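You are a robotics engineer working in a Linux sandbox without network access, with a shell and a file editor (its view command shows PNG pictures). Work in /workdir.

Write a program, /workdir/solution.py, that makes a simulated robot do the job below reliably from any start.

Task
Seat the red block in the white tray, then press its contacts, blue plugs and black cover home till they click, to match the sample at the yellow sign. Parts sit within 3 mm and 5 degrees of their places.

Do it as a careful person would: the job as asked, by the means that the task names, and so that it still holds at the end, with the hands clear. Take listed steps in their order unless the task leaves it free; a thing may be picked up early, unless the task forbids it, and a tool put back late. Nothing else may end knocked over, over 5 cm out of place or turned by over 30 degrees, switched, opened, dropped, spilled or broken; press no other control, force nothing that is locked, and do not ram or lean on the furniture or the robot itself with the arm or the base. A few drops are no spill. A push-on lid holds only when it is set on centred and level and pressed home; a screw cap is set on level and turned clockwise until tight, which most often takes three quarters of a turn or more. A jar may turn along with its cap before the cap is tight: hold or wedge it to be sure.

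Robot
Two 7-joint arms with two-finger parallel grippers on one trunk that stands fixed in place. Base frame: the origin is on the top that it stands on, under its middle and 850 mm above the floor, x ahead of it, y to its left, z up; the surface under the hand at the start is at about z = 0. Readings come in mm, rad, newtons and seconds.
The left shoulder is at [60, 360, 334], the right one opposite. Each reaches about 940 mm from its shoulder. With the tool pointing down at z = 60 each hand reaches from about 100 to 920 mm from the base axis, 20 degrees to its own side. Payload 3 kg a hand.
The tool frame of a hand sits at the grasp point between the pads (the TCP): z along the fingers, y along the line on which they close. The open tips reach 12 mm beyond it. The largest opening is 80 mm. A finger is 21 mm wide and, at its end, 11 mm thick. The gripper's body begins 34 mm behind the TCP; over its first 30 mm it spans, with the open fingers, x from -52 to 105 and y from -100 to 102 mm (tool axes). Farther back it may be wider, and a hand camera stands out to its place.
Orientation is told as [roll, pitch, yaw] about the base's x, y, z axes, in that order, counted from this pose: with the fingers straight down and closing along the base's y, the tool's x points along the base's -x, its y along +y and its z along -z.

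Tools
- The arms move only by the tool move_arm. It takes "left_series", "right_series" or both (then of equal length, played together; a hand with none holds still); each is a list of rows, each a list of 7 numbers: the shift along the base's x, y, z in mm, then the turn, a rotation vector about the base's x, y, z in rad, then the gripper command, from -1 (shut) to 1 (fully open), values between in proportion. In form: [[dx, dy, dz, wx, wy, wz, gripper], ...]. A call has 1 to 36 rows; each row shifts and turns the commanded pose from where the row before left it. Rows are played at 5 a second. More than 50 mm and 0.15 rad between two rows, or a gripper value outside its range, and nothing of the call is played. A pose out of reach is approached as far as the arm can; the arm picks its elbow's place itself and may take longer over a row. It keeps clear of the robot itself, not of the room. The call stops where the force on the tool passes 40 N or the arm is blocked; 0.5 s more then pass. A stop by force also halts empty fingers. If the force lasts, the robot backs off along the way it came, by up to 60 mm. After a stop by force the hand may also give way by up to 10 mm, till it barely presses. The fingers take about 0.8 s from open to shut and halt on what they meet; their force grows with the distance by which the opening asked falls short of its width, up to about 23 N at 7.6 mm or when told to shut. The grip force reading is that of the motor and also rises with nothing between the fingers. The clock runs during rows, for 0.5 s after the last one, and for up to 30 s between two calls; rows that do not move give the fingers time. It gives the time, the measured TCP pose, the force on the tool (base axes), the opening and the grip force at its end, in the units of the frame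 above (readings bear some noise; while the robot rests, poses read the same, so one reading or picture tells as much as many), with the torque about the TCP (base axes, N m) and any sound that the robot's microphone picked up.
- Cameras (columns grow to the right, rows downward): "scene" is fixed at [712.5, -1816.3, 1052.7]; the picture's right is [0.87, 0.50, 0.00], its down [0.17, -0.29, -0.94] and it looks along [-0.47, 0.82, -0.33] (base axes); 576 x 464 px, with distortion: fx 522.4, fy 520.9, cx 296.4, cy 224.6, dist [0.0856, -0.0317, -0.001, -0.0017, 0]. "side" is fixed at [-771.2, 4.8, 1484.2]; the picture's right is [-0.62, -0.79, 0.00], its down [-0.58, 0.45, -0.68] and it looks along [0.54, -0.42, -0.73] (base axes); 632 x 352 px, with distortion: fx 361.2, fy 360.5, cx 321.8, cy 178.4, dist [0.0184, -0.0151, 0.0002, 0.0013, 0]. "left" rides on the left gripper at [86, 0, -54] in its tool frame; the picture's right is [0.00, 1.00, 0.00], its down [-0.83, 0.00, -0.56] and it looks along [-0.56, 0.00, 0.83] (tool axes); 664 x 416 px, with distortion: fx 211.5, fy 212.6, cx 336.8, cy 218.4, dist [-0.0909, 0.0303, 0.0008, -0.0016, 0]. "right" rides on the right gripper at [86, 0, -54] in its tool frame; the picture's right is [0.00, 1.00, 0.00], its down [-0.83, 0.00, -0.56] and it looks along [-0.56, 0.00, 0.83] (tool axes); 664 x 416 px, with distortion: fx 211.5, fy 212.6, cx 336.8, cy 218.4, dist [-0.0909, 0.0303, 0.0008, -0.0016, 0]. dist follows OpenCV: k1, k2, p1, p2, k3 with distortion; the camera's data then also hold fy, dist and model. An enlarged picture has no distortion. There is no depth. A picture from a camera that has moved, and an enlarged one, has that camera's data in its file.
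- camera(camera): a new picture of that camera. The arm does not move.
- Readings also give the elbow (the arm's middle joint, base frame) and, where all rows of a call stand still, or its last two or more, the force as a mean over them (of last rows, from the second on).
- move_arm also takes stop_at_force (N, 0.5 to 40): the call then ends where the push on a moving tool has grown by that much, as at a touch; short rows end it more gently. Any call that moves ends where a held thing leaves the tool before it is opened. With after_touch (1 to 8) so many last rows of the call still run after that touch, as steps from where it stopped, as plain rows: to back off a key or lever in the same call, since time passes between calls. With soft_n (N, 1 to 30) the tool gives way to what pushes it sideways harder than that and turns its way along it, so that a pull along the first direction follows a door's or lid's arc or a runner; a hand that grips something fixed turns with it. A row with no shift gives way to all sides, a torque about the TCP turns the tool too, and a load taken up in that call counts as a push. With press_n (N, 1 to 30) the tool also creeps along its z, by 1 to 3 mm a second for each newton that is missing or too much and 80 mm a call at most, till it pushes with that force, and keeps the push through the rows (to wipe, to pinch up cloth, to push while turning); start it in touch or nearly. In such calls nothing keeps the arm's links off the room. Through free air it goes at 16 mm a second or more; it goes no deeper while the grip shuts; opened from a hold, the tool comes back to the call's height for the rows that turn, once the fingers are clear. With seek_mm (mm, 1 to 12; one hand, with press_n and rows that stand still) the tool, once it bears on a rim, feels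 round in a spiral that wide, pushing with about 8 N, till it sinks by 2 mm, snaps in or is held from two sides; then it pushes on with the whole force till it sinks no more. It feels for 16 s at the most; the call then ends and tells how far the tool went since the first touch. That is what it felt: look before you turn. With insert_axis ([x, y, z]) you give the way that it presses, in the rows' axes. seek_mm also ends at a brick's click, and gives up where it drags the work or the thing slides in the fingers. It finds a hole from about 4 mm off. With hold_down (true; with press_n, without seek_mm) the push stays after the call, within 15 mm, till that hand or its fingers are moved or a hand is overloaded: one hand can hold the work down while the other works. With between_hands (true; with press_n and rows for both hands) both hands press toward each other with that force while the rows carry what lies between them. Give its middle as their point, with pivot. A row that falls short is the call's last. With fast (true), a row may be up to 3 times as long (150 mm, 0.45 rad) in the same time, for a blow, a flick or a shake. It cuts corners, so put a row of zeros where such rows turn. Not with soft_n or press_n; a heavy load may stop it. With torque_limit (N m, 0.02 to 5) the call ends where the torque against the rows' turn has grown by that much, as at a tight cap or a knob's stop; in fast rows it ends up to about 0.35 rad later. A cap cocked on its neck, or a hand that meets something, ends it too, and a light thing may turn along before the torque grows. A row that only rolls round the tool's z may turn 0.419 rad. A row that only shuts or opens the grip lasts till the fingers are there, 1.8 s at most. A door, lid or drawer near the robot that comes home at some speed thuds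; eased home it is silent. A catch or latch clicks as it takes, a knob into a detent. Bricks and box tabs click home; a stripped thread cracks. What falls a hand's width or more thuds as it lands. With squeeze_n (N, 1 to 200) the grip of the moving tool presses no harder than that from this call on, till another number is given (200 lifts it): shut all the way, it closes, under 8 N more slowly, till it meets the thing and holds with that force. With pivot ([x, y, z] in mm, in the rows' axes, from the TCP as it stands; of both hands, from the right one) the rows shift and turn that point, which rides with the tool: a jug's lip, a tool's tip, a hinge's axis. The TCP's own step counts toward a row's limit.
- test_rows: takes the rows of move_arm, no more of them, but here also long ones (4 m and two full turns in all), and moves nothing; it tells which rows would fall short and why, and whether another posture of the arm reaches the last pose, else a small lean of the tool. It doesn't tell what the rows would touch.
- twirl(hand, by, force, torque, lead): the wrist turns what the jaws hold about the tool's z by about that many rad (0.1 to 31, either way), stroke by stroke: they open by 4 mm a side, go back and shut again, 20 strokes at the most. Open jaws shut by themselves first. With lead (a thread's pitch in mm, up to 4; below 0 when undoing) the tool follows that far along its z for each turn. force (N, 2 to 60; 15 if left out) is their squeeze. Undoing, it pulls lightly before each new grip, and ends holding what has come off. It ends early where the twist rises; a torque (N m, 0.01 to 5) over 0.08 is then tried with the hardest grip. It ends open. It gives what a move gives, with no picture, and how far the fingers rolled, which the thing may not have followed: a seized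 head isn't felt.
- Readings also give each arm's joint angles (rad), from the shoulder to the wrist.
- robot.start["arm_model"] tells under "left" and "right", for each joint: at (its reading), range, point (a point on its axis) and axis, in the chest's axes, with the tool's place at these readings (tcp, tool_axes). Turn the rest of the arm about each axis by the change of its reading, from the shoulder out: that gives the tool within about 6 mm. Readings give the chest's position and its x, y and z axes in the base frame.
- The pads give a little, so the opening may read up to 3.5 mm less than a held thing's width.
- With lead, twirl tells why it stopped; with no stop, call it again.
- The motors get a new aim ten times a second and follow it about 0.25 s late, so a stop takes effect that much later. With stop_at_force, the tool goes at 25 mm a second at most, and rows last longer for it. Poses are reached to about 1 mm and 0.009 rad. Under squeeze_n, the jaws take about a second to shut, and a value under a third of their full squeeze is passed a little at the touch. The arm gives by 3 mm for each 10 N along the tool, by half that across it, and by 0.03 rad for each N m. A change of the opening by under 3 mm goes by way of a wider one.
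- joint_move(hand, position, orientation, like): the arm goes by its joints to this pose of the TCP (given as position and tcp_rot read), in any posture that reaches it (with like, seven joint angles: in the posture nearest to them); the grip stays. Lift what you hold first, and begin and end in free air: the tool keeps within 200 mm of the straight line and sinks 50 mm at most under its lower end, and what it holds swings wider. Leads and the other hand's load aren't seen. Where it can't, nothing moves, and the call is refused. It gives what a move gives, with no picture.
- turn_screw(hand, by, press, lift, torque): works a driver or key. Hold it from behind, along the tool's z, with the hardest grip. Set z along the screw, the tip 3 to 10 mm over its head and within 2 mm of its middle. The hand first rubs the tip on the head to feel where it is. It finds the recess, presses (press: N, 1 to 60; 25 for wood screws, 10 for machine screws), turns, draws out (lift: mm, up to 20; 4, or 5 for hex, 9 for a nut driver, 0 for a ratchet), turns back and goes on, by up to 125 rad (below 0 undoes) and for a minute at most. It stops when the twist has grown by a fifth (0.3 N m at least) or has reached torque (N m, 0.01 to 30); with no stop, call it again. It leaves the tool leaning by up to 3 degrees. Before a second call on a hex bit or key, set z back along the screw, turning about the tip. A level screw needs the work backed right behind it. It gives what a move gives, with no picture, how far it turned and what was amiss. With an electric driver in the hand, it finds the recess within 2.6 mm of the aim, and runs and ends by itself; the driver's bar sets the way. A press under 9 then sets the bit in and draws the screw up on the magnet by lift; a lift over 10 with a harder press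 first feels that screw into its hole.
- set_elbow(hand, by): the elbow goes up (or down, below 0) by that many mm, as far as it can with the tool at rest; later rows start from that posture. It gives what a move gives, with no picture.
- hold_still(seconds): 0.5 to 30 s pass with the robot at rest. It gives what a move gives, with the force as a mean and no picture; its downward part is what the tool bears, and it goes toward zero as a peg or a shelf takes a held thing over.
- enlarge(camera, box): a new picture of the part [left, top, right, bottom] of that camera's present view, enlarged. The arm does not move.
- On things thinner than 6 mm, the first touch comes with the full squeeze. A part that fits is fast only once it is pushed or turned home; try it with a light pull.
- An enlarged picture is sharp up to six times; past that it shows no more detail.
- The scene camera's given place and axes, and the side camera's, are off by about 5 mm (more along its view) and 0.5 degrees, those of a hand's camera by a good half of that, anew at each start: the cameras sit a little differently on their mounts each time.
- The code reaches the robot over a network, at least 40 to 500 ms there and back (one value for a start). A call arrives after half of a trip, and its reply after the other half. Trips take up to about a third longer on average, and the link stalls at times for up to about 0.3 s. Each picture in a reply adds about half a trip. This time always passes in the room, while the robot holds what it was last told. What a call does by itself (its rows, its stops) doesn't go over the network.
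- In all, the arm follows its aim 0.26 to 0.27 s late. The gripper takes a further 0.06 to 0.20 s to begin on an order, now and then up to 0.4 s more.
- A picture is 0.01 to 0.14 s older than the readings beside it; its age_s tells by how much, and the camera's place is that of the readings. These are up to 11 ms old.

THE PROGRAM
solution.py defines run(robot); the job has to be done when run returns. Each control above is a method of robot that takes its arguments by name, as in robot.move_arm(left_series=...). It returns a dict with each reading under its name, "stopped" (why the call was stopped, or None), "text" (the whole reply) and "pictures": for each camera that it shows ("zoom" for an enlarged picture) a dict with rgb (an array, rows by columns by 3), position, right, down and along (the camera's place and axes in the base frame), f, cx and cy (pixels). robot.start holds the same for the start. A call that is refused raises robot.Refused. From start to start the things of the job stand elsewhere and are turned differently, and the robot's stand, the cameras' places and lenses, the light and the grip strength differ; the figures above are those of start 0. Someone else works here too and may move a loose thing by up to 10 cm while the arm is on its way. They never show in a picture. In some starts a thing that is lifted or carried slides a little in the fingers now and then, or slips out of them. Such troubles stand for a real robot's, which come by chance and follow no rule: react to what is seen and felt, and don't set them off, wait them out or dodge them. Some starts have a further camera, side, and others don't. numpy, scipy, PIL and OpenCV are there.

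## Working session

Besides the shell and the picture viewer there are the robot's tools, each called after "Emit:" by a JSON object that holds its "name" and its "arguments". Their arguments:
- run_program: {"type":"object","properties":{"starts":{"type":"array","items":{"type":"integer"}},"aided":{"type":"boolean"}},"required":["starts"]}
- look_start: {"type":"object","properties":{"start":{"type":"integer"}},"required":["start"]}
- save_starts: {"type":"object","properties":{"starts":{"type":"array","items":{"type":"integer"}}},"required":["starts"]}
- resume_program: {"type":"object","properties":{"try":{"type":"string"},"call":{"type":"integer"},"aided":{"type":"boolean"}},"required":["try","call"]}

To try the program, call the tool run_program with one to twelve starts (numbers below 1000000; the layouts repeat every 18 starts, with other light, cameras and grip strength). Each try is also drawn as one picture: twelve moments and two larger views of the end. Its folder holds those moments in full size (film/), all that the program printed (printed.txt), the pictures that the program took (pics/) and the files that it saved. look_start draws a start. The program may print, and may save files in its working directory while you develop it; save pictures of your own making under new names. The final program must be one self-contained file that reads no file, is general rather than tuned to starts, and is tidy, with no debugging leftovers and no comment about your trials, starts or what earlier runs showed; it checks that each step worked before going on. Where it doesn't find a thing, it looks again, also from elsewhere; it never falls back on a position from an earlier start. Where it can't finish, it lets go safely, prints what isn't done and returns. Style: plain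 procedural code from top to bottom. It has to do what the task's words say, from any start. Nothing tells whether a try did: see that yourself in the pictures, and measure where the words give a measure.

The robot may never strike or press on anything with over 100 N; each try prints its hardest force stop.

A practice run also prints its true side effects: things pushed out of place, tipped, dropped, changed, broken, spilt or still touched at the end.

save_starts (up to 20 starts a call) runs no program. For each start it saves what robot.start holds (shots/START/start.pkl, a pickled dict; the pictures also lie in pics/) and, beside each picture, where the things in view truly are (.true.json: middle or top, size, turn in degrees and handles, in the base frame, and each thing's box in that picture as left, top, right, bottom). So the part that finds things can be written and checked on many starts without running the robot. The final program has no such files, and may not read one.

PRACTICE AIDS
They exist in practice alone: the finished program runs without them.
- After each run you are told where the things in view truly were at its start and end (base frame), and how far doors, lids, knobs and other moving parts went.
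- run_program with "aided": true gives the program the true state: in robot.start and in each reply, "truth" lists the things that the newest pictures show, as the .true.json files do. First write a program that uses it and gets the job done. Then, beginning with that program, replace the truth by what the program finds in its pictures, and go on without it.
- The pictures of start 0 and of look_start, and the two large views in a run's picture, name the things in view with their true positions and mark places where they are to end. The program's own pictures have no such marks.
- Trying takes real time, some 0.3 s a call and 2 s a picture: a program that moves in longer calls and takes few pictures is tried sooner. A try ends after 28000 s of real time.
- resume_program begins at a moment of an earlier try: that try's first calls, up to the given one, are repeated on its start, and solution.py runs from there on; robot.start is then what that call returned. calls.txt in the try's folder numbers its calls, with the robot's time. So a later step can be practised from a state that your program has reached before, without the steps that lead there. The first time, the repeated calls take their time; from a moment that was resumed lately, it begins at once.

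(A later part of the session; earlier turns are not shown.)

```bash
cd /workdir && cat src/f_skills.py | head -420
```

```text
# ---------------------------------------------------------------- picking up

def tip_depth(pitch):
    """How far below the TCP the lowest corner of the fingers lies."""
    return 12.0 * np.cos(np.radians(pitch)) + 10.5 * abs(np.sin(np.radians(pitch)))


def upright(pose, point, share=1.0):
    """The pose after it has been turned about one of its points towards the vertical."""
    rotation = blend(pose, (pose[0], swing(pose[1][:, 2], EZ) @ pose[1]), share)[1]
    return place(pose, point) - rotation @ point, rotation


def part_grasps(name, pose):
    """Ways to grip the block or the cover by its long sides, as (cost, tool pose, opening).

    A hand that is rolled a little keeps its body over something tall that stands beside the part.
    """
    shares = (0, 0.5, 1) if tilt(pose) > 4 else (0,)
    styles = ((0, 0, 68), (0, 0, 58), (0, 4.5, 68), (0, 4.5, 58), (-10, 5, 68), (10, 5, 68))
    for share, (roll, lift, opening), yaw, x, pitch in itertools.product(
            shares, styles, (0, 180), (0, -12, 12, -24, 24, -33, 33, -42, 42), (0, -15, 15, -28, 28)):
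        frame = upright(pose, np.array([x, 0, 17.0]), share)
        position, rotation = tool_at((x, 0, FINGERTIPS_AT[name] + lift + tip_depth(pitch)), yaw, pitch)
        tool = compose(frame, (position, Rotation.from_rotvec(roll * EX, degrees=True).as_matrix() @ rotation))
        askew = abs(90 - angle_between(tool[1][:, 1], pose[1][:, 2]))
        if askew < 13 and angle_between(tool[1][:, 2], -pose[1][:, 2]) < 30:
            cost = abs(x) / 8 + max(pitch / 3, -pitch / 5) + (opening < 60) + 3 * share + lift / 2
            yield cost + askew / 5 + abs(roll) / 2, tool, opening


def pin_grasps(kind, pose):
    """Ways to grip a lying pin by its shank or a standing one by its head, as (cost, tool pose, opening)."""
    if tilt(pose) > 45:
        spot = place(pose, [0, 0, 3.0])
        for opening, lift in itertools.product((24, 16, 11), (0, 1.5, 3, 4.5)):
            tool = tool_at([*spot[:2], max(13.3, spot[2] + 7 + lift)], heading(pose[1][:, 2]))
            yield 8 - opening / 3 + 2 * lift, tool, opening
        return
    frame = pose if tilt(pose) > 3 else upright(pose, np.array([0, 0, 26.0]))
    for yaw, pitch, opening in itertools.product(range(0, 360, 15), (0, -12, 12, -24, 24, -36, 36, -44, 44), (22, 14)):
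        tool = compose(frame, tool_at((0, 0, FINGERTIPS_AT[kind] + tip_depth(pitch)), yaw, pitch))
        yield abs(pitch) / 8 + 1.5 * (opening < 20), tool, opening


def pinches(kind, pose):
    """Ways to get some hold on a lying pin, across it or by both ends, as (cost, tool pose, opening)."""
    spot, outline = middle(kind, pose), edge_points(thing_boxes(kind, pose), 2.0)
    for yaw, aside in itertools.product(range(0, 360, 15), (0, -0.5, 0.5, -1, 1)):
        tool = tool_at([*spot[:2], max(13.3, spot[2] + 7)], heading(pose[1][:, 2]) + yaw)
        tool = shifted(tool, aside * (6 + 7 * np.cos(np.radians(yaw)) ** 2) * tool[1][:, 0])
        x, y, _ = np.abs(local(tool, outline)).T
        yield 2 * abs(aside) + 2 * abs(np.sin(np.radians(2 * yaw))), tool, 2 * round(y[x < 12].max()) + 6


def easy_to_take(cell, name, pose):
    """Whether there would be room for a plain grip on the block or the cover if it lay at this pose."""
    options = [(cost, hand, tool, opening) for cost, tool, opening in part_grasps(name, pose) for hand in SHOULDER
               if cost < 5 and crossing(hand, tool) < 50]
    return any(ranked(cell, options, cell.parts[name]))


def seating_cost(cell, hand, held):
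    """The cost of bringing a thing that is held like this to the handiest of the seats that it is meant for."""
    if held[1][2, 2] > -0.5:
        hand, held = OTHER[hand], inverse(tool_at(34 * EZ, 0))
    tools = sorted((compose(seat, inverse(held)) for seat in cell.seats), key=lambda tool: effort(hand, tool))
    least = next((effort(hand, tool) for tool in tools if gap(PALM, tool, boxes_of(seated_pins(cell))) > 1.5), 1.0)
    return 3 * least ** 4 + 50 * (least > 0.97)


def repeats(cell, hand, tool):
    """How often a grip like this one has been tried before."""
    return sum(other == hand and np.linalg.norm(pose[0] - tool[0]) < 15 and np.abs(pose[1] - tool[1]).max() < 0.3
               for other, pose in cell.grips)


def hover_over(cell, name, pose, grasps, later_cost=lambda hand, tool: 0.0):
    """Brings the handiest hand just above a thing, and gives that hand and its pose for one of these grasps."""
    options = [(cost + 4 * repeats(cell, hand, tool), hand, tool, opening)
               for cost, tool, opening in grasps for hand in SHOULDER]
    for hand, tool, opening in ranked(cell, options, pose, 0.8, later_cost):
        use_hand(cell, hand)
        cell.opening[hand] = opening
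        back = -tool[1][:, 2] if name in SIZE else EZ if tilt(pose) > 45 else pose[1][:, 2]
        if travel(cell, hand, at_height(shifted(tool, 29 * back), HOVER_HEIGHT), [tool]):
            cell.grips.append((hand, tool))
            return hand, tool
    raise NoRoom("there was no room to take it")


def open_spot(cell, hand, near):
    """A roomy place in the work area that this hand reaches with ease, not far from the given one."""
    spots = place(cell.area, [[x, y, 0] for x in range(-140, 41, 15) for y in range(-240, 241, 15)])
    tall = boxes_of([("sample", cell.parts["sample"])] + seated_pins(cell)) + trunk_boxes()
    room = np.minimum(distance_to(obstacles(cell), spots), 0.45 * distance_to(tall, spots)).clip(0, 55)
    awkward = [effort(hand, tool_at(spot, heading(spot - SHOULDER[hand]) + EASY_YAW[hand])) > 0.85 for spot in spots]
    return spots[np.argmax(room - np.linalg.norm(spots - near, axis=1) / 20 - 50 * np.array(awkward))]


def lift_out(cell, kind, pose):
    """Carries a lying pin, held in any way, to where there is room for a proper grip."""
    hand, tool = hover_over(cell, kind, pose, pinches(kind, pose))
    cell.pins, cell.lost = [pin for pin in cell.pins if pin[1] is not pose], pose[0]
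    if lower(cell, hand, tool, 8.0, 4.0) > 3 or set_fingers(cell, hand, 0.0) < 3:
        raise Trouble("the fingers got no hold on it")
    cell.load[hand] = SimpleNamespace(name=kind, pose=compose(inverse(tool_pose(cell, hand)), pose),
                                      width=cell.now[hand + "_width"], home=open_spot(cell, hand, pose[0]))
    put_down(cell, hand)


def push_out(cell, name, pose):
    """Pushes the block or the cover along the table with the shut fingers, to where there is room to grip it."""
    shape, others = shape_of(thing_boxes(name, ORIGIN), 6.0), obstacles(cell, pose, SURE)
    least, outermost = min(gap(shape, pose, others), 4.0) - 1.0, max(local(cell.area, pose[0])[0], 60.0)
    for length, side in itertools.product((35, 60, 85, 110), range(4)):
        angle = heading(pose[1][:, 0]) + 90 * side
        way = turn(angle) @ EX
        steps, goal = [by * way for by in range(5, length + 10, 10)], shifted(pose, length * way)
        if (local(cell.area, goal[0])[0] > outermost or not in_bounds(cell, goal[0])
                or min(gap(shape, shifted(pose, by), others) for by in steps) < least or not easy_to_take(cell, name, goal)):
            continue
        start = np.r_[pose[0][:2], 18.0] - (SIZE[name][side % 2] / 2 + 18) * way
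        tools = [tool_at(start, angle + yaw) for yaw in range(0, 360, 90)]
        stances = [(0.0, tool, 0) for tool in tools if min(gap(PALM, shifted(tool, by), others) for by in steps) > 2]
        with contextlib.suppress(NoRoom):
            hand, tool = hover_over(cell, name, pose, stances)
            if lower(cell, hand, tool, 8.0, 4.0) < 3:
                nudge(cell, hand, (length + 7) * way, 5.0, stop_at_force=6.0)
                cell.parts[name] = shifted(pose, ((tool_pose(cell, hand)[0] - tool[0]) @ way - 7) * way)
            nudge(cell, hand, 45 * EZ - 4 * way)
            return


def take(cell, name, pose, pics):
    """Grips a thing that these pictures show, after a last look at it, and gives the hand that holds it.

    If there is no room for that, the thing is brought into the open for the next attempt.
    """
    try:
        hand, tool = hover_over(cell, name, pose, (pin_grasps if name in PIN_LENGTH else part_grasps)(name, pose),
                                lambda hand, tool: seating_cost(cell, hand, compose(inverse(tool), pose)))
    except NoRoom:
        if name not in PIN_LENGTH:
            push_out(cell, name, pose)
        elif tilt(pose) > 45:
            lift_out(cell, name, pose)
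        raise
    cell.pins = [pin for pin in cell.pins if pin[1] is not pose]
    cell.parts.pop(name, None)
    model, bodies = model_of(name), thing_boxes(name, pose)
    last = photograph(cell, hand, np.concatenate([corners(body, 8.0) for body in bodies]))
    found = fit(pics + [last], model, pose, (1.5, 1.5, 1, 2, 2, 0.01 if name in PIN_LENGTH else 2), (1.5, 1, 0.7))
    offset = max(ground_grid((0, 0), 2.5, 0.5, 0.0).reshape(-1, 3), key=lambda by: quality([last], model, shifted(found, by)))
    if quality([last], model, shifted(found, offset)) < 0.28:
        cell.lost = pose[0]
        raise Trouble("it is no longer where it was")
    found = shifted(found, (offset @ tool[1][:, 1]) * tool[1][:, 1])
    tool = shifted(tool, (middle(name, found) - middle(name, pose)) * [1, 1, 0])
    move(cell, hand, tool, 8.0, stop_at_force=4.0)
    if tool_pose(cell, hand)[0][2] > tool[0][2] + 3:
        cell.lost = pose[0]
        raise Trouble("the fingers did not get down to it")
    if name in PIN_LENGTH and tilt(found) < 3:
        found = upright(found, np.array([0, 0, 21.0]))
    close_on(cell, hand, name, found, found[0])
    cell.searches = 0
    return hand


def close_on(cell, hand, name, pose, home):
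    """Shuts the fingers on a thing and notes how the pads have lined it up between them."""
    position, rotation = compose(inverse(tool_pose(cell, hand)), pose)
    if name in PIN_LENGTH:
        side = unit(EY - rotation[1, 2] * rotation[:, 2])
        rotation = np.stack([np.cross(side, rotation[:, 2]), side, rotation[:, 2]], axis=1)
        width = 2 * (SHANK_RADIUS if rotation[2, 2] > -0.5 else PIN_RADIUS[name])
    else:
        width = SIZE[name][1]
    opening, measured = cell.opening[hand], set_fingers(cell, hand, 0.0)
    if not width - 3.5 < measured < width + 1.5:
        set_fingers(cell, hand, opening)
        cell.lost = home
        raise Trouble("the fingers did not close on it")
    lined = swing(rotation[:, 1], np.sign(rotation[1, 1]) * EY)
    held = lined @ position * [1, 0, 1], lined @ rotation
    cell.load[hand] = SimpleNamespace(name=name, pose=held, width=measured, home=home)


def release(cell, hand, by):
    set_fingers(cell, hand, cell.load.pop(hand).width + by)


def fetch_part(cell, name):
    """Finds and grips the block or the cover, and gives the hand that holds it."""
    for _ in range(6):
        if name not in cell.parts:
            search(cell)
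            continue
        expected = cell.parts[name]
        pics = inspect(cell, place(expected, [0, 0, SIZE[name][2] + 2]), around(expected, 72, 62, 0, 40))
        spread = (5, 5, 0.5, 0.01, 0.01, 5) if tilt(expected) < 1 and abs(expected[0][2]) < 3 else (5, 5, 3, 4, 4, 5)
        pose = best_part(pics, name, [expected], spread, ()) if pics else None
        if pose is None:
            cell.lost = cell.parts.pop(name)[0]
        else:
            cell.parts[name] = pose
            note_pins(cell, pics, pose[0], 62, 8, SURE)
            return take(cell, name, pose, pics)
    raise Trouble("it was not found")


def appeal(cell, pin, kind):
    """How worthwhile it is to go and look at this possible pin."""
    return min(pin[2], 0.55) * 0.6 ** visits(pin, cell.in_vain) * (1.0 if pin[0] == kind else 0.3)


def fetch_pin(cell, kind):
    """Finds and grips a loose pin of this kind, and gives the hand that holds it."""
    while True:
        choice = [pin for pin in cell.pins if appeal(cell, pin, kind) > (0.22 if cell.searches < 3 else 0.15)]
        if not choice or cell.lost is not None:
            search(cell)
            continue
        spot = middle(*max(choice, key=lambda pin: appeal(cell, pin, kind) * 0.8 ** visits(pin, cell.tried))[:2])
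        cell.tried.append(spot)
        pics = inspect(cell, spot, around((spot, np.eye(3)), 42, 42, -spot[2], 46 - spot[2]))
        if pics:
            note_pins(cell, pics, spot, 40, 6, SURE)
            for name, pose, _ in cell.pins:
                if name == kind and np.linalg.norm(middle(kind, pose) - spot) < 25:
                    return take(cell, kind, pose, pics)
        cell.in_vain.append(spot)


def measure_load(cell, hand):
    """Measures how the block or the cover has slid and turned between the pads, if its top is in good view."""
    load = cell.load[hand]
    model, top = model_of(load.name), SIZE[load.name][2]
    pic = dict(photograph(cell, hand, around(load_pose(cell, hand), 58, 27, top - 12, top)), load=[])
    held, grip, best = compose(pic["tool"], load.pose), inverse(load.pose)[0], 0.5
    for x, z, angle in sorted(itertools.product((0, -4, 4), (0, -3, -6, -9, -12, 3), range(-18, 19, 6)), key=np.linalg.norm):
        pose = compose(held, (grip - turn(0, angle) @ grip + [x, 0, z], turn(0, angle)))
        pose = fit([pic], model, pose, (2, 0.7, 3, 1, 4, 1), (2, 1.5, 1, 0.6, 0.4))
        score = quality([pic], model, pose) * (local(pose, pic["pose"][0])[2] > top + 30)
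        if score > best:
            best, load.pose = score, compose(inverse(pic["tool"]), pose)
        if best > 0.65:
            break


def hand_over(cell, giver):
    """The hand that has taken a lying pin by its shank offers its head to the other hand."""
    taker, load, side = OTHER[giver], cell.load[giver], 1 if giver == "right" else -1
    rest(cell, taker)
    if not travel(cell, giver, tool_at(MEETING, 90 * side, -45)):
        raise Trouble("the hands could not meet")
    pin, facing = load_pose(cell, giver), tool_at(MEETING, -90 * side, -45)[1]
    cell.opening[taker] = 22.0

    def grip_pose(back):
        return place(pin, [0, 0, FINGERTIPS_AT[load.name] + 12 + back]), swing(-facing[:, 2], pin[1][:, 2]) @ facing

    if not travel(cell, taker, grip_pose(130), [grip_pose(0)]):
        raise Trouble("the hands could not meet")
    pics = []
    for back, aside in ((70, 50), (45, 0)):
        move(cell, taker, shifted(grip_pose(back), aside * EX))
        pics.append(photograph(cell, taker, around(pin, 25, 25, -5, 50)))
    screens = finger_boxes(tool_pose(cell, giver), load.width)
    pin = fit(pics, model_of(load.name), pin, (3, 3, 3, 6, 6, 0.01), (4, 3, 2, 1, 0.7), screens)
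    try:
        if move(cell, taker, grip_pose(0), 8.0, stop_at_force=4.0):
            raise Trouble("the hands touched each other")
        close_on(cell, taker, load.name, pin, load.home)
    except Trouble:
        move(cell, taker, grip_pose(130))
        raise
    release(cell, giver, 12.0)
    nudge(cell, giver, -90 * tool_pose(cell, giver)[1][:, 2])
    use_hand(cell, taker)
    return taker


# ---------------------------------------------------------------- assembling

def holder(cell):
    return next(iter(cell.load), None)


def aim(cell, hand, target):
    """The tool pose that brings the load to the target pose."""
    return compose(target, inverse(cell.load[hand].pose))


def lower(cell, hand, goal, step, force):
    """Lowers the tool towards the goal till it meets this force, and gives the height that is left."""
    move(cell, hand, shifted(goal, -0.4 * force * EZ * (force > 5)), step, stop_at_force=force)
    return tool_pose(cell, hand)[0][2] - goal[0][2]


def refit_base(cell, pic, name):
    """Measures the tray, or the block in it, once more."""
    screens, model, known, best = boxes_of(seated_pins(cell)), model_of(name), cell.parts[name], 0.4
    for by in sorted(ground_grid((0, 0), 4, 4, 0.0).reshape(-1, 3), key=np.linalg.norm):
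        pose = fit([pic], model, shifted(known, by), (3, 3, 0.1, 0.01, 0.01, 2), (2.5, 1.5, 1, 0.6, 0.5), screens)
        score = quality([pic], model, pose, screens)
        if score > best:
            best = score
            note_part(cell, name, pose)
        if best > 0.55:
            break
    if cell.parts[name] is known and not cell.base_doubted:
        cell.base_doubted = True
        survey(cell)
        raise Trouble("the tray is no longer where it was")
    cell.base_doubted = False


def aim_for(cell, pose, yaws):
    """Notes the seats that the next load is meant for: this pose, turned by any of these angles."""
    cell.seats = [compose(pose, flat_pose(0, 0, 0, yaw)) for yaw in yaws]


def bring_over(cell, hand, base, height):
    """Carries the block or the cover over its seat, measures both, and gives the pose of the seat."""
    use_hand(cell, hand)
    outline = model_of(base)(cell.parts[base], None)[0]
    options = [(0.0, hand, aim(cell, hand, shifted(seat, 9 * EZ)), 58) for seat in cell.seats]
    for _, tool, _ in ranked(cell, options, cell.parts[base], -1.0):
        looks = [shifted(tool, turn(angle) @ [aside, 0, 60]) for aside in (30, 55, 80, 105) for angle in range(0, 360, 30)]
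        looks.sort(key=lambda pose: -min(0.8, in_sight(cell, hand, pose, outline).mean()) + 0.2 * strain(hand, pose) ** 4
                   + np.linalg.norm(pose[0] - tool[0]) / 1000)
        if any(travel(cell, hand, pose, [shifted(tool, 40 * EZ), tool]) for pose in looks[:12]):
            break
    else:
        put_down(cell, hand)
        raise Trouble("its seat is out of reach with this grip")
    yaw = 180 * (compose(tool, cell.load[hand].pose)[1][:, 0] @ cell.parts[base][1][:, 0] < 0)
    refit_base(cell, photograph(cell, hand, around(cell.parts[base], 76, 48, 24, 24)), base)
    seat = compose(cell.parts[base], flat_pose(0, 0, height, yaw))
    if not travel(cell, hand, aim(cell, hand, shifted(seat, 50 * EZ))):
        raise Trouble("the hand did not get there")
    measure_load(cell, hand)
    return seat


def feel_in(cell, hand, width, force):
    """Feels round for the opening with the load bearing on its rim, and pushes the load in."""
    play(cell, hand, [cell.aimed[hand]] * 2, press_n=force, seek_mm=width, insert_axis=[0.0, 0.0, -1.0])


def height_over(cell, hand, pose):
    return load_pose(cell, hand)[0][2] - pose[0][2]


def seat_block(cell):
    """Sets the block into the tray's pocket, key dot to key dot, and checks that it sits flat.

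    If it meets the rim it is lifted and tried a little to one side, since sliding it would drag the tray along.
    """
    aim_for(cell, shifted(cell.parts["tray"], POCKET_FLOOR * EZ), [0])
    hand = holder(cell) or fetch_part(cell, "block")
    cell.vacated.append(cell.load[hand].home)
    seat = bring_over(cell, hand, "tray", POCKET_FLOOR)
    for x, y in ((0, 0), (1, 1), (-1, -1), (1, -1), (-1, 1), (0, 1.6), (0, -1.6), (1.6, 0), (-1.6, 0), (0, 0)):
        goal = aim(cell, hand, compose(seat, flat_pose(x, y, 0, 0)))
        lower(cell, hand, shifted(goal, 13 * EZ), 8.0, 5.0)
        if all(lower(cell, hand, goal, 2.0, force) > 3.5 for force in (7.0, 9.0)):
            measure_load(cell, hand)
        if height_over(cell, hand, seat) < 3.5:
            break
    else:
        feel_in(cell, hand, 3.0, 6.0)
    if height_over(cell, hand, seat) > 3.5:
        raise Trouble("it did not go into the pocket")
    left_at = cell.parts["block"] = load_pose(cell, hand)
    release(cell, hand, 9.0)
    pics = inspect(cell, place(left_at, [0, 0, 26]), around(left_at, 80, 56, 9, 24))
    guesses = [left_at, seat] + [pose for _, pose in part_guesses(pics, "block", seat, 80, 2)] if pics else []
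    found = best_part(pics, "block", guesses, (3, 3, 3, 3, 3, 3), ())
    if found is None or np.abs(place(found, HOLES) - place(seat, HOLES))[:, 2].max() > 2.5:
        cell.lost = cell.parts.pop("block")[0]
        raise Trouble("it does not sit flat in the tray")
    cell.joined = True
    note_part(cell, "block", flat_pose(*found[0][:2], seat[0][2], heading(found[1][:, 0])))


def clear_cover(cell):
    """Moves the cover to the place that the block has left, if it lies on something or pins would bar taking it later."""
    later = SimpleNamespace(**dict(vars(cell), seated=dict(enumerate(cell.pattern))))
    if not holder(cell):
        if "cover" not in cell.parts:
            search(cell)
        pose = cell.parts.get("cover")
        if pose is None or pose[0][2] < 2.5 and easy_to_take(SimpleNamespace(**dict(vars(later), pins=[])), "cover", pose):
            return
    aim_for(cell, flat_pose(*cell.vacated[0][:2], 0, 0), range(0, 360, 45))
    hand = holder(cell) or fetch_part(cell, "cover")
    cover, options = shape_of(thing_boxes("cover", ORIGIN), 6.0), []
    for x, y, yaw in itertools.product((0, -15, 15), (0, -15, 15), range(0, 360, 15)):
        goal = flat_pose(*cell.vacated[0][:2] + [x, y], 0, yaw)
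        room = gap(cover, goal, obstacles(cell))
        if room > 5:
            options.append((np.hypot(x, y) / 10 + max(0, 25 - room) / 4, hand, aim(cell, hand, goal), 68))
    found = any(travel(cell, hand, shifted(tool, 45 * EZ), [tool]) for _, tool, _ in ranked(later, options, None))
    if found:
        cell.parts["cover"] = set_down(cell, hand)
    else:
        put_down(cell, hand)


def line_up_pin(cell, hand, hole):
    """Brings the pin over its hole, measures the block, and gives the tool's pose with the pin seated."""
    use_hand(cell, hand)
    aim_for(cell, hole_pose(cell, hole, -SHANK), range(0, 360, 15))
    options = [(0.0, hand, aim(cell, hand, seat), 13) for seat in cell.seats]
    choices = ranked(cell, options, cell.parts["block"], -1.5)
```

```bash
cd /workdir && sed -n 420,600p src/f_skills.py
```

```text
    choices = ranked(cell, options, cell.parts["block"], -1.5)
    if not any(travel(cell, hand, shifted(tool, 56 * EZ), [tool]) for _, tool, _ in choices):
        put_down(cell, hand)
        raise Trouble("its hole is out of reach with this grip")
    refit_base(cell, photograph(cell, hand, around(cell.parts["block"], 56, 29, 24, 24)), "block")
    return aim(cell, hand, (hole_pose(cell, hole, -SHANK)[0], upright(load_pose(cell, hand), np.zeros(3))[1]))


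def press(cell, hand, top, opening, force):
    """Presses down with the fingertips at this pose, and gives the height at which they came to rest above it."""
    cell.opening[hand] = opening
    for tool in sorted((compose(top, tool_at(12 * EZ, yaw)) for yaw in (0, 180)), key=lambda pose: strain(hand, pose)):
        if travel(cell, hand, shifted(tool, 25 * EZ), [tool]):
            height = lower(cell, hand, tool, 2.0, force)
            nudge(cell, hand, 35 * EZ)
            return height
    raise Trouble("it is out of reach for pressing")


def seat_pin(cell, hole, kind):
    """Pushes a pin of this kind into this hole of the block till it clicks."""
    if hole in cell.seated:
        return press_pin(cell, cell.hand, hole)
    aim_for(cell, hole_pose(cell, hole, -SHANK), range(0, 360, 45))
    hand = holder(cell) or fetch_pin(cell, kind)
    if cell.load[hand].pose[1][2, 2] > -0.5:
        hand = hand_over(cell, hand)
    tool, clicks = line_up_pin(cell, hand, hole), cell.clicks
    lower(cell, hand, shifted(tool, 22 * EZ), 8.0, 4.0)
    left = lower(cell, hand, shifted(tool, 9 * EZ), 2.0, 7.0) + 9
    if cell.clicks == clicks and left > SHANK - 3:
        feel_in(cell, hand, 5.0, 12.0)
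        tool = cell.aimed[hand][0] * [1, 1, 0] + tool[0] * EZ, tool[1]
        left = cell.aimed[hand][0][2] - tool[0][2]
    if cell.clicks == clicks and left < SHANK - 3:
        left = lower(cell, hand, shifted(tool, -2 * EZ), 2.5, 16.0)
    if cell.clicks == clicks and left > 10:
        nudge(cell, hand, 40 * EZ)
        cell.misses += 1
        if cell.misses % 2 == 0:
            put_down(cell, hand)
        raise Trouble("it did not go into its hole")
    release(cell, hand, 6.0)
    cell.seated[hole] = kind
    nudge(cell, hand, 40 * EZ)
    if cell.clicks == clicks:
        press_pin(cell, hand, hole)


def press_pin(cell, hand, hole):
    """Presses a pin that is in its hole home with the shut fingers."""
    clicks = cell.clicks
    head = hole_pose(cell, hole, PIN_LENGTH[cell.seated[hole]] - SHANK)
    height = press(cell, hand, head, 0.0, 22.0)
    if height < -4:
        del cell.seated[hole]
        cell.lost = head[0]
        raise Trouble("it is not in its hole")
    if cell.clicks == clicks and height > 1.2:
        raise Trouble("it did not click home")


def seat_cover(cell):
    """Lays the cover over the pins, presses it home and checks that it sits flat."""
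    if not cell.covered:
        aim_for(cell, shifted(cell.parts["tray"], COVER_SEAT * EZ), [0, 180])
        hand = holder(cell) or fetch_part(cell, "cover")
        seat = bring_over(cell, hand, "block", COVER_SEAT - POCKET_FLOOR)
        lower(cell, hand, aim(cell, hand, shifted(seat, 40 * EZ)), 8.0, 5.0)
        if all(lower(cell, hand, aim(cell, hand, shifted(seat, 10 * EZ)), 2.5, force) > 7 for force in (4.0, 9.0)):
            nudge(cell, hand, 30 * EZ)
            raise Trouble("it did not go over the pins")
        release(cell, hand, 9.0)
        cell.parts["cover"], cell.covered = seat, True
        nudge(cell, hand, 35 * EZ)
    seat, clicks = cell.parts["cover"], cell.clicks
    for x in (0, -30, 30):
        height = press(cell, cell.hand, compose(seat, flat_pose(x, 0, SIZE["cover"][2], 0)), 38.0, 30.0)
        if cell.clicks > clicks and height < 1.5:
            break
    pics = inspect(cell, place(seat, [0, 0, 22]), around(seat, 76, 48, -4, 37))
    found = best_part(pics, "cover", [seat], (3, 3, 3, 3, 3, 3), boxes_of(seated_pins(cell))) if pics else None
    if found is None or np.abs(place(found, HOLES) - place(seat, HOLES)).max() > 2.0:
        raise Trouble("it does not sit flat on the block")


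def set_down(cell, hand):
    """Lowers the load till it touches, lets it go and gives its pose."""
    nudge(cell, hand, -(load_pose(cell, hand)[0][2] + 2) * EZ, 3.0, stop_at_force=3.5)
    pose = load_pose(cell, hand)
    release(cell, hand, 12.0)
    return pose


def put_down(cell, hand):
    """Sets the load down where it was taken from, or else where the hand is."""
    load, pose = cell.load[hand], load_pose(cell, hand)
    if load.pose[1][2, 2] > -0.5:
        goal = tool_at([*load.home[:2], HOVER_HEIGHT], heading(load.home - SHOULDER[hand]) + EASY_YAW[hand])
    else:
        goal = aim(cell, hand, (load.home + 15 * EZ, upright(pose, np.zeros(3))[1]))
    travel(cell, hand, goal)
    cell.lost = set_down(cell, hand)[0]


# ---------------------------------------------------------------- the job

def attempt(cell, what, step, *arguments):
    """Runs a step and tells whether it worked."""
    try:
        step(cell, *arguments)
        return True
    except (Trouble, cell.robot.Refused, LookupError, ValueError, cv2.error) as trouble:
        print(f"{what}: {trouble}")
        return False


def persist(cell, what, step, *arguments):
    """Tries a step till it works, a few times at the most, and tells whether it did. The hands end empty."""
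    done = any(attempt(cell, what, step, *arguments) for _ in range(6))
    for hand in list(cell.load):
        attempt(cell, "letting go", put_down, hand)
    return done


def check_left_camera(cell):
    """The job goes on even if this fails; the right hand is then used wherever it can be."""
    persist(cell, "checking the left camera", calibrate, "left")


def make_room(cell):
    """The job goes on even if the cover could not be moved aside."""
    persist(cell, "moving the cover aside", clear_cover)


def run(robot):
    cell = SimpleNamespace(
        # the robot and its cameras
        robot=robot, now={}, aimed={}, opening={hand: 80.0 for hand in SHOULDER}, hand="right", load={}, clicks=0,
        mount={}, photos={hand: 0 for hand in SHOULDER}, correction={},
        # what has been seen
        area=None, outskirts=[], parts={}, pins=[], pattern=[], lost=None, base_doubted=False,
        # what has been attempted
        checks={hand: 0 for hand in SHOULDER}, surveys=0, searches=0, tried=[], in_vain=[], grips=[], misses=0,
        # how far the job has come
        seats=[], vacated=[], joined=False, seated={}, covered=False)
    note(cell, robot.start)
    for hand in SHOULDER:
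        cell.aimed[hand] = tool_pose(cell, hand)
        note_mount(cell, hand, robot.start["pictures"][hand])
    undone = ["the whole job"]
    if all(persist(cell, "looking", step) for step in (get_bearings, check_left_camera, survey, read_sample)):
        pins = [(f"{kind} pin {hole + 1}", seat_pin, hole, kind) for hole, kind in enumerate(cell.pattern)]
        stages = [[("block", seat_block)], [("room for the cover", make_room)], [pin for pin in pins if pin[3] != "blue"],
                  [pin for pin in pins if pin[3] == "blue"], [("cover", seat_cover)]]
        for stage in stages:
            for _ in range(2):
                stage[:] = [step for step in stage if not persist(cell, *step)]
            if stage:
                break
        undone = [step[0] for stage in stages for step in stage]
    for hand in SHOULDER:
        persist(cell, "clearing the hands", rest, hand)
    print("Not done: " + ", ".join(undone) if undone else "Done.")
```

```bash
cd /workdir && cat src/d_motion.py; cat test_roll.py; cat dbg.py
```

```text
# ---------------------------------------------------------------- moving

class Trouble(Exception):
    """A step did not work out."""


class NoRoom(Trouble):
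    """The hand cannot get at a thing."""


def note(cell, reply):
    cell.now.update({key: value for key, value in reply.items() if key != "pictures"})
    cell.clicks += reply["text"].count("snap")
    return reply


def tool_pose(cell, hand):
    rotation = Rotation.from_euler("xyz", cell.now[hand + "_tcp_rot"]).as_matrix() @ TOOL_DOWN
    return np.array(cell.now[hand + "_position"], float), rotation


def tool_at(position, yaw, pitch=0.0):
    return np.array(position, float), turn(yaw, pitch) @ TOOL_DOWN


def at_height(pose, z):
    return shifted(pose, max(z - pose[0][2], 0.0) * EZ)


def to_polar(hand, pose):
    """A tool pose as seen from the shoulder: radius, bearing, height, lean (two numbers), twist of the wrist."""
    way = pose[0] - SHOULDER[hand]
    rotation = turn(-heading(way)) @ pose[1] @ TOOL_DOWN
    lean = swing(EZ, rotation[:, 2])
    twist = wrap(heading((lean.T @ rotation)[:, 0]) - EASY_YAW[hand])
    lean_x, lean_y, _ = Rotation.from_matrix(lean).as_rotvec(degrees=True)
    return np.array([np.hypot(*way[:2]), heading(way), way[2], lean_x, lean_y, twist])


def from_polar(hand, polar):
    radius, bearing, height, lean_x, lean_y, twist = polar
    lean = Rotation.from_rotvec([lean_x, lean_y, 0], degrees=True).as_matrix()
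    return (SHOULDER[hand] + turn(bearing) @ [radius, 0, height],
            turn(bearing) @ lean @ turn(twist + EASY_YAW[hand]) @ TOOL_DOWN)


def strain(hand, pose):
    """How near a pose is to the limits of the elbow and the wrist; above 1 it is beyond them."""
    _, bearing, _, lean_x, _, twist = polar = to_polar(hand, pose)
    inward = from_polar(hand, np.r_[polar[:5], -EASY_YAW[hand]])[1][:, 0]
    wrist = pose[0] - 210 * pose[1][:, 2] + 88 * inward
    stretch = np.linalg.norm(wrist - SHOULDER[hand])
    return max(abs(stretch - 450) / 245, (abs(twist) + 0.5 * abs(lean_x)) / 155)


def glide(hand, start, goal, step=44.0):
    """The poses after the start on the way to the goal, on an arc about the shoulder."""
    a, b = to_polar(hand, start), to_polar(hand, goal)
    by = b - a
    length = np.linalg.norm([by[0], np.radians(by[1]) * max(a[0], b[0]), by[2]])
    swept = np.hypot(by[1] + by[5], np.hypot(by[3], by[4]) + 0.5 * abs(by[1]) * (np.abs([a[3:5], b[3:5]]).max() > 5))
    count = int(np.ceil(max(length / step, swept / 7.5, 1e-3)))
    return [from_polar(hand, a + t * by) for t in np.linspace(0, 1, count + 1)[1:]]


def rows_for(cell, hand, poses):
    grip = cell.opening[hand] / 40.0 - 1.0
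    return [[*map(float, b[0] - a[0]), *map(float, Rotation.from_matrix(b[1] @ a[1].T).as_rotvec()), float(grip)]
            for a, b in zip([cell.aimed[hand]] + poses, poses)]


def play(cell, hand, poses, **options):
    """Moves through these poses, checks that the load is still held, and tells whether the move was stopped."""
    rows = rows_for(cell, hand, poses)
    for first in range(0, len(rows), 36):
        stopped = note(cell, cell.robot.move_arm(**{hand + "_series": rows[first:first + 36]}, **options))["stopped"]
        if stopped:
            break
    tool = tool_pose(cell, hand)
    missed = np.linalg.norm(tool[0] - poses[-1][0]) > 4 or angle_between(tool[1][:, 0], poses[-1][1][:, 0]) > 2
    cell.aimed[hand] = tool if stopped or missed or "press_n" in options else blend(poses[-1], tool, 0.4)
    if hand in cell.load and cell.now[hand + "_width"] < cell.load[hand].width - 2.5:
        cell.lost = load_pose(cell, hand)[0]
        del cell.load[hand]
        raise Trouble("it slipped out of the fingers")
    return bool(stopped)


def move(cell, hand, goal, step=44.0, **options):
    return play(cell, hand, glide(hand, cell.aimed[hand], goal, step), **options)


def nudge(cell, hand, by, step=44.0, **options):
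    return move(cell, hand, shifted(cell.aimed[hand], by), step, **options)


def set_fingers(cell, hand, opening):
    cell.opening[hand] = min(opening, 80.0)
    play(cell, hand, [cell.aimed[hand]])
    return cell.now[hand + "_width"]


def load_pose(cell, hand):
    return compose(tool_pose(cell, hand), cell.load[hand].pose)


def obstacles(cell, but=None, least=0.15):
    """The boxes of all things but one; the lower the least quality, the more of the doubtful ones are among them."""
    things = list(cell.parts.items()) + [pin[:2] for pin in cell.pins if pin[2] > least] + seated_pins(cell)
    return boxes_of([thing for thing in things if thing[1] is not but]) + cell.outskirts * (least < SURE)


def seated_pins(cell):
    return [(kind, hole_pose(cell, hole, -SHANK)) for hole, kind in cell.seated.items()]


def hole_pose(cell, hole, height):
    return compose(cell.parts["block"], (HOLES[hole] + height * EZ, np.eye(3)))


def load_boxes(cell, hand, tool):
    return thing_boxes(cell.load[hand].name, compose(tool, cell.load[hand].pose)) if hand in cell.load else []


def hand_shape(cell, hand):
    bodies = finger_boxes(ORIGIN, max(cell.opening[hand], cell.now[hand + "_width"])) + palm_boxes(ORIGIN)
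    load = load_boxes(cell, hand, ORIGIN)
    return shape_of(bodies + load + [(shifted(pose, 8 * EZ), half) for pose, half in load], 12.0, PALM_BALLS)


def route(cell, hand, goal):
    """The lowest way up, across and down to the goal that keeps the hand and its load clear of all things."""
    start, shape = cell.aimed[hand], hand_shape(cell, hand)
    things = obstacles(cell) + [CLUTTER]
    for z in np.arange(min(start[0][2], goal[0][2]), 450, 8.0):
        up, over = at_height(start, z), at_height(goal, z)
        if all(gap(shape, pose, things) > 12 for pose in [up] + glide(hand, up, over, 16.0)[::-1]):
            break
    poses = glide(hand, start, up) + [up] if up[0][2] > start[0][2] else []
    poses += glide(hand, up, over)
    return poses + [over] + glide(hand, over, goal) if over[0][2] > goal[0][2] else poses


def way_to(cell, hand, goal, then=()):
    """The route to the goal, or None unless it and the poses that are to follow are in reach.

    A shortfall on leaving the present place does not count, since every route begins like that.
    """
    if max(strain(hand, pose) for pose in (goal, *then)) > 1:
        return None
    poses = route(cell, hand, goal)
    trial = poses + [pose for a, b in zip((goal, *then), then) for pose in glide(hand, a, b)]
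    rows = rows_for(cell, hand, trial[::-1][::len(trial) // 36 + 1][::-1])
    short = re.search(r"fall short\D*([\d, ]*)", cell.robot.test_rows(**{hand + "_series": rows})["text"])
    return poses if not short or len(poses) > 3 and short[1].strip() in ("1", "2", "1, 2") else None


def raise_elbow(cell, hand, allowed):
    """Brings the elbow back up when it has swung out to one side by more than is allowed."""
    side = unit(np.cross(EZ, place(tool_pose(cell, hand), -210 * EZ) - SHOULDER[hand]))
    if abs((cell.now[hand + "_elbow"] - SHOULDER[hand]) @ side) > allowed:
        note(cell, cell.robot.set_elbow(hand=hand, by=150))


def unwind(cell, hand):
    """Brings an arm back to its plain posture when its upper arm has wound round its own axis."""
    joints, side = cell.now[hand + "_joint angles"], -np.sign(SHOULDER[hand][1])
    if abs(joints[2]) < 1.2:
        return
    move(cell, hand, at_height(cell.aimed[hand], 240.0))
    _, bearing, _, _, _, twist = np.radians(to_polar(hand, tool_pose(cell, hand)))
    plain = [side * bearing, joints[1] * np.cos(joints[2]), 0, joints[3], 0, joints[5], -side * twist - np.pi / 4]
    with contextlib.suppress(cell.robot.Refused):
        note(cell, cell.robot.joint_move(hand=hand, position=list(cell.now[hand + "_position"]),
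                                         orientation=list(cell.now[hand + "_tcp_rot"]), like=list(map(float, plain))))
    cell.aimed[hand] = tool_pose(cell, hand)


def travel(cell, hand, goal, then=()):
    """Goes to the goal if it can, and tells whether it did."""
    poses = way_to(cell, hand, goal, then)
    if poses is None:
        return False
    shape, things = hand_shape(cell, hand), obstacles(cell)
    tight = len(poses) > 1 and gap(shape, goal, things) < 10
    while tight and len(poses) > 1 and gap(shape, poses[-1], things) < 10:
        del poses[-1]
    if play(cell, hand, poses) or tight and move(cell, hand, goal, 8.0, stop_at_force=6.0):
        raise Trouble("the arm was stopped on its way")
    raise_elbow(cell, hand, 120)
    return np.linalg.norm(tool_pose(cell, hand)[0] - goal[0]) < 15


def rest(cell, hand):
    """Takes the hand out of the way, to where the upper arm stands upright and the elbow stays clear of the room."""
    goal = tool_at(REST[hand], heading(REST[hand] - SHOULDER[hand]) + EASY_YAW[hand])
    if np.linalg.norm(tool_pose(cell, hand)[0] - goal[0]) > 40:
        raise_elbow(cell, hand, 50)
        if play(cell, hand, route(cell, hand, goal)):
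            raise Trouble("the arm was stopped on its way")


def use_hand(cell, hand):
    """Makes this the hand at work, and sends the other to rest."""
    rest(cell, OTHER[hand])
    cell.hand = hand
    unwind(cell, hand)


def effort(hand, pose):
    """The strain at a pose and on the way down to it."""
    return max(strain(hand, pose), strain(hand, at_height(pose, 115.0)))


def crossing(hand, pose):
    """How far a pose lies within the room that the other arm needs round its own base."""
    return max(0, 270 - np.linalg.norm((pose[0] - SHOULDER[OTHER[hand]])[:2]))


def ranked(cell, options, touching, room=0.8, later_cost=lambda hand, pose: 0.0):
    """Of the options (cost, hand, tool pose, opening), those with room for the hand, the best first."""
    queue, fingers = [], {}
    firm, sure = (obstacles(cell, touching, least) + [TABLE] for least in (1.0, SURE))
    possible = obstacles(cell, touching)
    for index, (cost, hand, pose, opening) in enumerate(options):
        turning = abs(to_polar(hand, pose)[5] - to_polar(hand, tool_pose(cell, hand))[5])
        load = effort(hand, pose)
        if load < 1:
            cost += 3 * load ** 4 + turning / 120 + crossing(hand, pose) / 15
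            cost += 3 * (hand != cell.hand) + 20 * (hand not in cell.correction)
            heapq.heappush(queue, (cost, index, False))
    refused = []
    while queue:
        cost, index, measured = heapq.heappop(queue)
        _, hand, pose, opening = options[index]
        if not measured:
            if opening not in fingers:
                fingers[opening] = shape_of(finger_boxes(ORIGIN, opening), 4.0)
            if gap(PALM, pose, firm) > 1.5 and gap(PALM, pose, sure) > -3 and gap(fingers[opening], pose, sure) > room:
                tips, body = gap(fingers[opening], pose, possible), gap(PALM, pose, possible)
                cost += 0.6 * max(0, 8 - tips) + 0.3 * max(0, 12 - body) + 4 * (min(tips, body) < room)
                heapq.heappush(queue, (cost + later_cost(hand, pose), index, True))
        elif not any(other == hand and np.abs(pose[1] - rotation).max() < 0.19 for other, rotation in refused):
            yield hand, pose, opening
            refused.append((hand, pose[1]))


_pg = part_grasps
def part_grasps(name, pose):
    for cost, tool, opening in _pg(name, pose):
        rolled = abs(tool[1][2, 1]) > 0.1
        yield (cost - 9.5 if rolled else cost + 30), tool, opening
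def read_sample(cell): cell.pattern = []
def make_room(cell): pass


# ======== development wrappers (not part of the final program)
import pickle, time, traceback
np.set_printoptions(precision=1, suppress=True, linewidth=200)
LOGF = open('trace.txt', 'w'); PICS = []; CELL = []; T0 = time.time()
def fmt(v):
    if isinstance(v, tuple) and len(v) == 2 and isinstance(v[1], np.ndarray) and v[1].shape == (3, 3):
        e = Rotation.from_matrix(v[1] if v[1][2, 2] > 0 else v[1] @ TOOL_DOWN).as_euler('ZYX', degrees=True)
        return '<%s|%s>' % (' '.join('%.1f' % x for x in v[0]), ' '.join('%.1f' % x for x in e))
    if isinstance(v, SimpleNamespace): return '.'
    if isinstance(v, dict): return 'pic%d' % v['id'] if 'id' in v else '{..}'
    if isinstance(v, (list, tuple)): return '[' + ','.join(fmt(x) for x in v[:14]) + ']'
    if isinstance(v, np.ndarray): return str(v) if v.size < 7 else 'arr'
    if isinstance(v, float): return '%.2f' % v
    return str(v)
def log(*a):
    c = CELL[0].now.get('clock', 0) if CELL else 0
    LOGF.write('%6.1f ' % c + ' '.join(x if isinstance(x, str) else fmt(x) for x in a) + '\n'); LOGF.flush()
def wrap_fn(name, before=None, after=None):
    f = globals()[name]
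    def g(*a, **k):
        if before: before(*a, **k)
        r = f(*a, **k)
        if after: after(r, *a, **k)
        return r
    globals()[name] = g
_print = print
def print(*a):
    _print('%.0f' % CELL[0].now.get('clock', 0), *a); log('PRINT', *[str(x) for x in a])
LAST = {}
def _note(c, r):
    CELL or CELL.append(c); LAST['text'] = r['text']
wrap_fn('note', _note)
def _play(r, c, h, poses, **o):
    t = tool_pose(c, h); extra = [l[:70] for l in LAST['text'].split('\n') if not l.startswith(('left', 'right', 'chest', 'clock', 'truth'))]
    log('  play', h[0], len(poses), str(o.get('stop_at_force', '')), t, 'err', t[0] - poses[-1][0], 'F', np.array(c.now[h + '_contact_force']), 'w', c.now[h + '_width'], 'e%.0f' % _elb(c, h), np.array(c.now[h + '_elbow']).round(), str(extra or ''))
wrap_fn('play', None, _play)
def _photo(p, c, h, pts):
    p['id'] = len(PICS); PICS.append({k: (cv2.imencode('.png', v.astype(np.uint8))[1] if k == 'rgb' else v) for k, v in p.items() if k != 'edges'}); PICS[-1]['sharp'] = p['f'] / np.linalg.norm(np.mean(pts, axis=0) - p['given'][0])
    PICS[-1]['state'] = dict(pins=list(c.pins), parts=dict(c.parts), seated=dict(c.seated), load={k: dict(vars(v)) for k, v in c.load.items()}, hand=h, truth=c.now.get('truth'))
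    log('  photo', p['id'], h[0], 'settle', p['tool'][0] - tool_pose(c, h)[0])
wrap_fn('photograph', None, _photo)
wrap_fn('way_to', None, lambda r, c, h, g, then=(): r is None and log('  noway', h[0], g, 'strain', float(max(strain(h, p) for p in (g, *then))), LAST.pop('test', '')[:400].replace('\n', ' ')))
wrap_fn('find_part', None, lambda r, pics, n, *a, **k: log(' find_part', pics, n, r, r and float(quality(pics, model_of(n), r))))
wrap_fn('find_pins', None, lambda r, pics, *a: log(' find_pins', pics, ' '.join('%s%s:%.2f' % (k[0], fmt(np.r_[middle(k, p), tilt(p)]), q) for k, p, q in r)))
FP = []
wrap_fn('find_pins', lambda pics, c, h, parts, s, n, g: FP.append((CELL[0].now["clock"], [p["id"] for p in pics], c, h, dict(parts), n, list(g))))
wrap_fn('calibrate', None, lambda r, c, h: log('calib', h, c.correction[h], c.parts['tray']))
wrap_fn('hover_over', None, lambda r, c, n, p, *a: log(' grasp', n, p, r, c.opening[r[0]]))
wrap_fn('read_sample', None, lambda r, c: log('pattern', c.pattern))
wrap_fn('close_on', None, lambda r, c, h, *a: log(' closed', c.load[h].pose, c.load[h].width))
wrap_fn('measure_load', None, lambda r, c, h: log(' held', c.load[h].pose))
wrap_fn('feel_in', None, lambda r, c, h, *a: log(' feel', str([l[:200] for l in LAST['text'].split('\n') if not l.startswith(('left', 'right', 'chest', 'clock', 'truth'))])))
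def _elb(c, h):
    side = unit(np.cross(EZ, tool_pose(c, h)[0] - SHOULDER[h])); return float((c.now[h + '_elbow'] - SHOULDER[h]) @ side)
_re = raise_elbow
def raise_elbow(c, h, allowed):
    e0, t0 = _elb(c, h), c.now['clock']; _re(c, h, allowed)
    if c.now['clock'] != t0: log(' elbow', e0, '->', _elb(c, h), np.array(c.now[h + '_elbow']), str(c.now['stopped']))
wrap_fn('refit_base', None, lambda r, c, p, n: log(' base', p, c.parts[n], float(quality([p], model_of(n), c.parts[n], boxes_of(seated_pins(c))))))
wrap_fn('best_part', None, lambda r, pics, n, g, sp, sc: len(g) == 1 and log(' best_part', pics, n, r, r and float(quality(pics, model_of(n), r, sc))))
wrap_fn('find_propped_part', None, lambda r, pics, n, *a: log(' propped', pics, n, r, r and float(quality(pics, model_of(n), r))))
wrap_fn('unwind', lambda c, h: abs(c.now[h + '_joint angles'][2]) > 1.2 and log(' unwind', h, str(c.now[h + '_joint angles'])), lambda r, c, h: 'joint' in LAST.get('op', '') and log(' unwound', LAST.pop('op'), str(c.now[h + '_joint angles']), str(c.now['stopped'])))
wrap_fn('lower', None, lambda r, *a: log(' lower', float(r)))
for _n in ('seat_block', 'seat_pin', 'seat_cover', 'survey', 'search_patch', 'hand_over', 'put_down', 'press_pin', 'clear_cover', 'lift_out', 'push_out'):
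    wrap_fn(_n, lambda c, *a, _n=_n, **k: log('==', _n, *a, 'real %.0f cpu %.0f' % (time.time() - T0, time.process_time())))
_run = run
class Spy:
    def __init__(self, r): self.r = r
    def __getattr__(self, k): return getattr(self.r, k)
    def joint_move(self, **k):
        LAST['op'] = 'joint'; return self.r.joint_move(**k)
    def test_rows(self, **k):
        r = self.r.test_rows(**k); LAST['test'] = 'n%d ' % len(list(k.values())[0]) + r['text']; return r
def run(robot):
    try: _run(Spy(robot))
    finally:
        pickle.dump(PICS, open('pics.pkl', 'wb')); pickle.dump(FP, open('fp.pkl', 'wb')); _print('real %.0f cpu %.0f pics %d clicks %d' % (time.time() - T0, time.process_time(), len(PICS), CELL[0].clicks))
```

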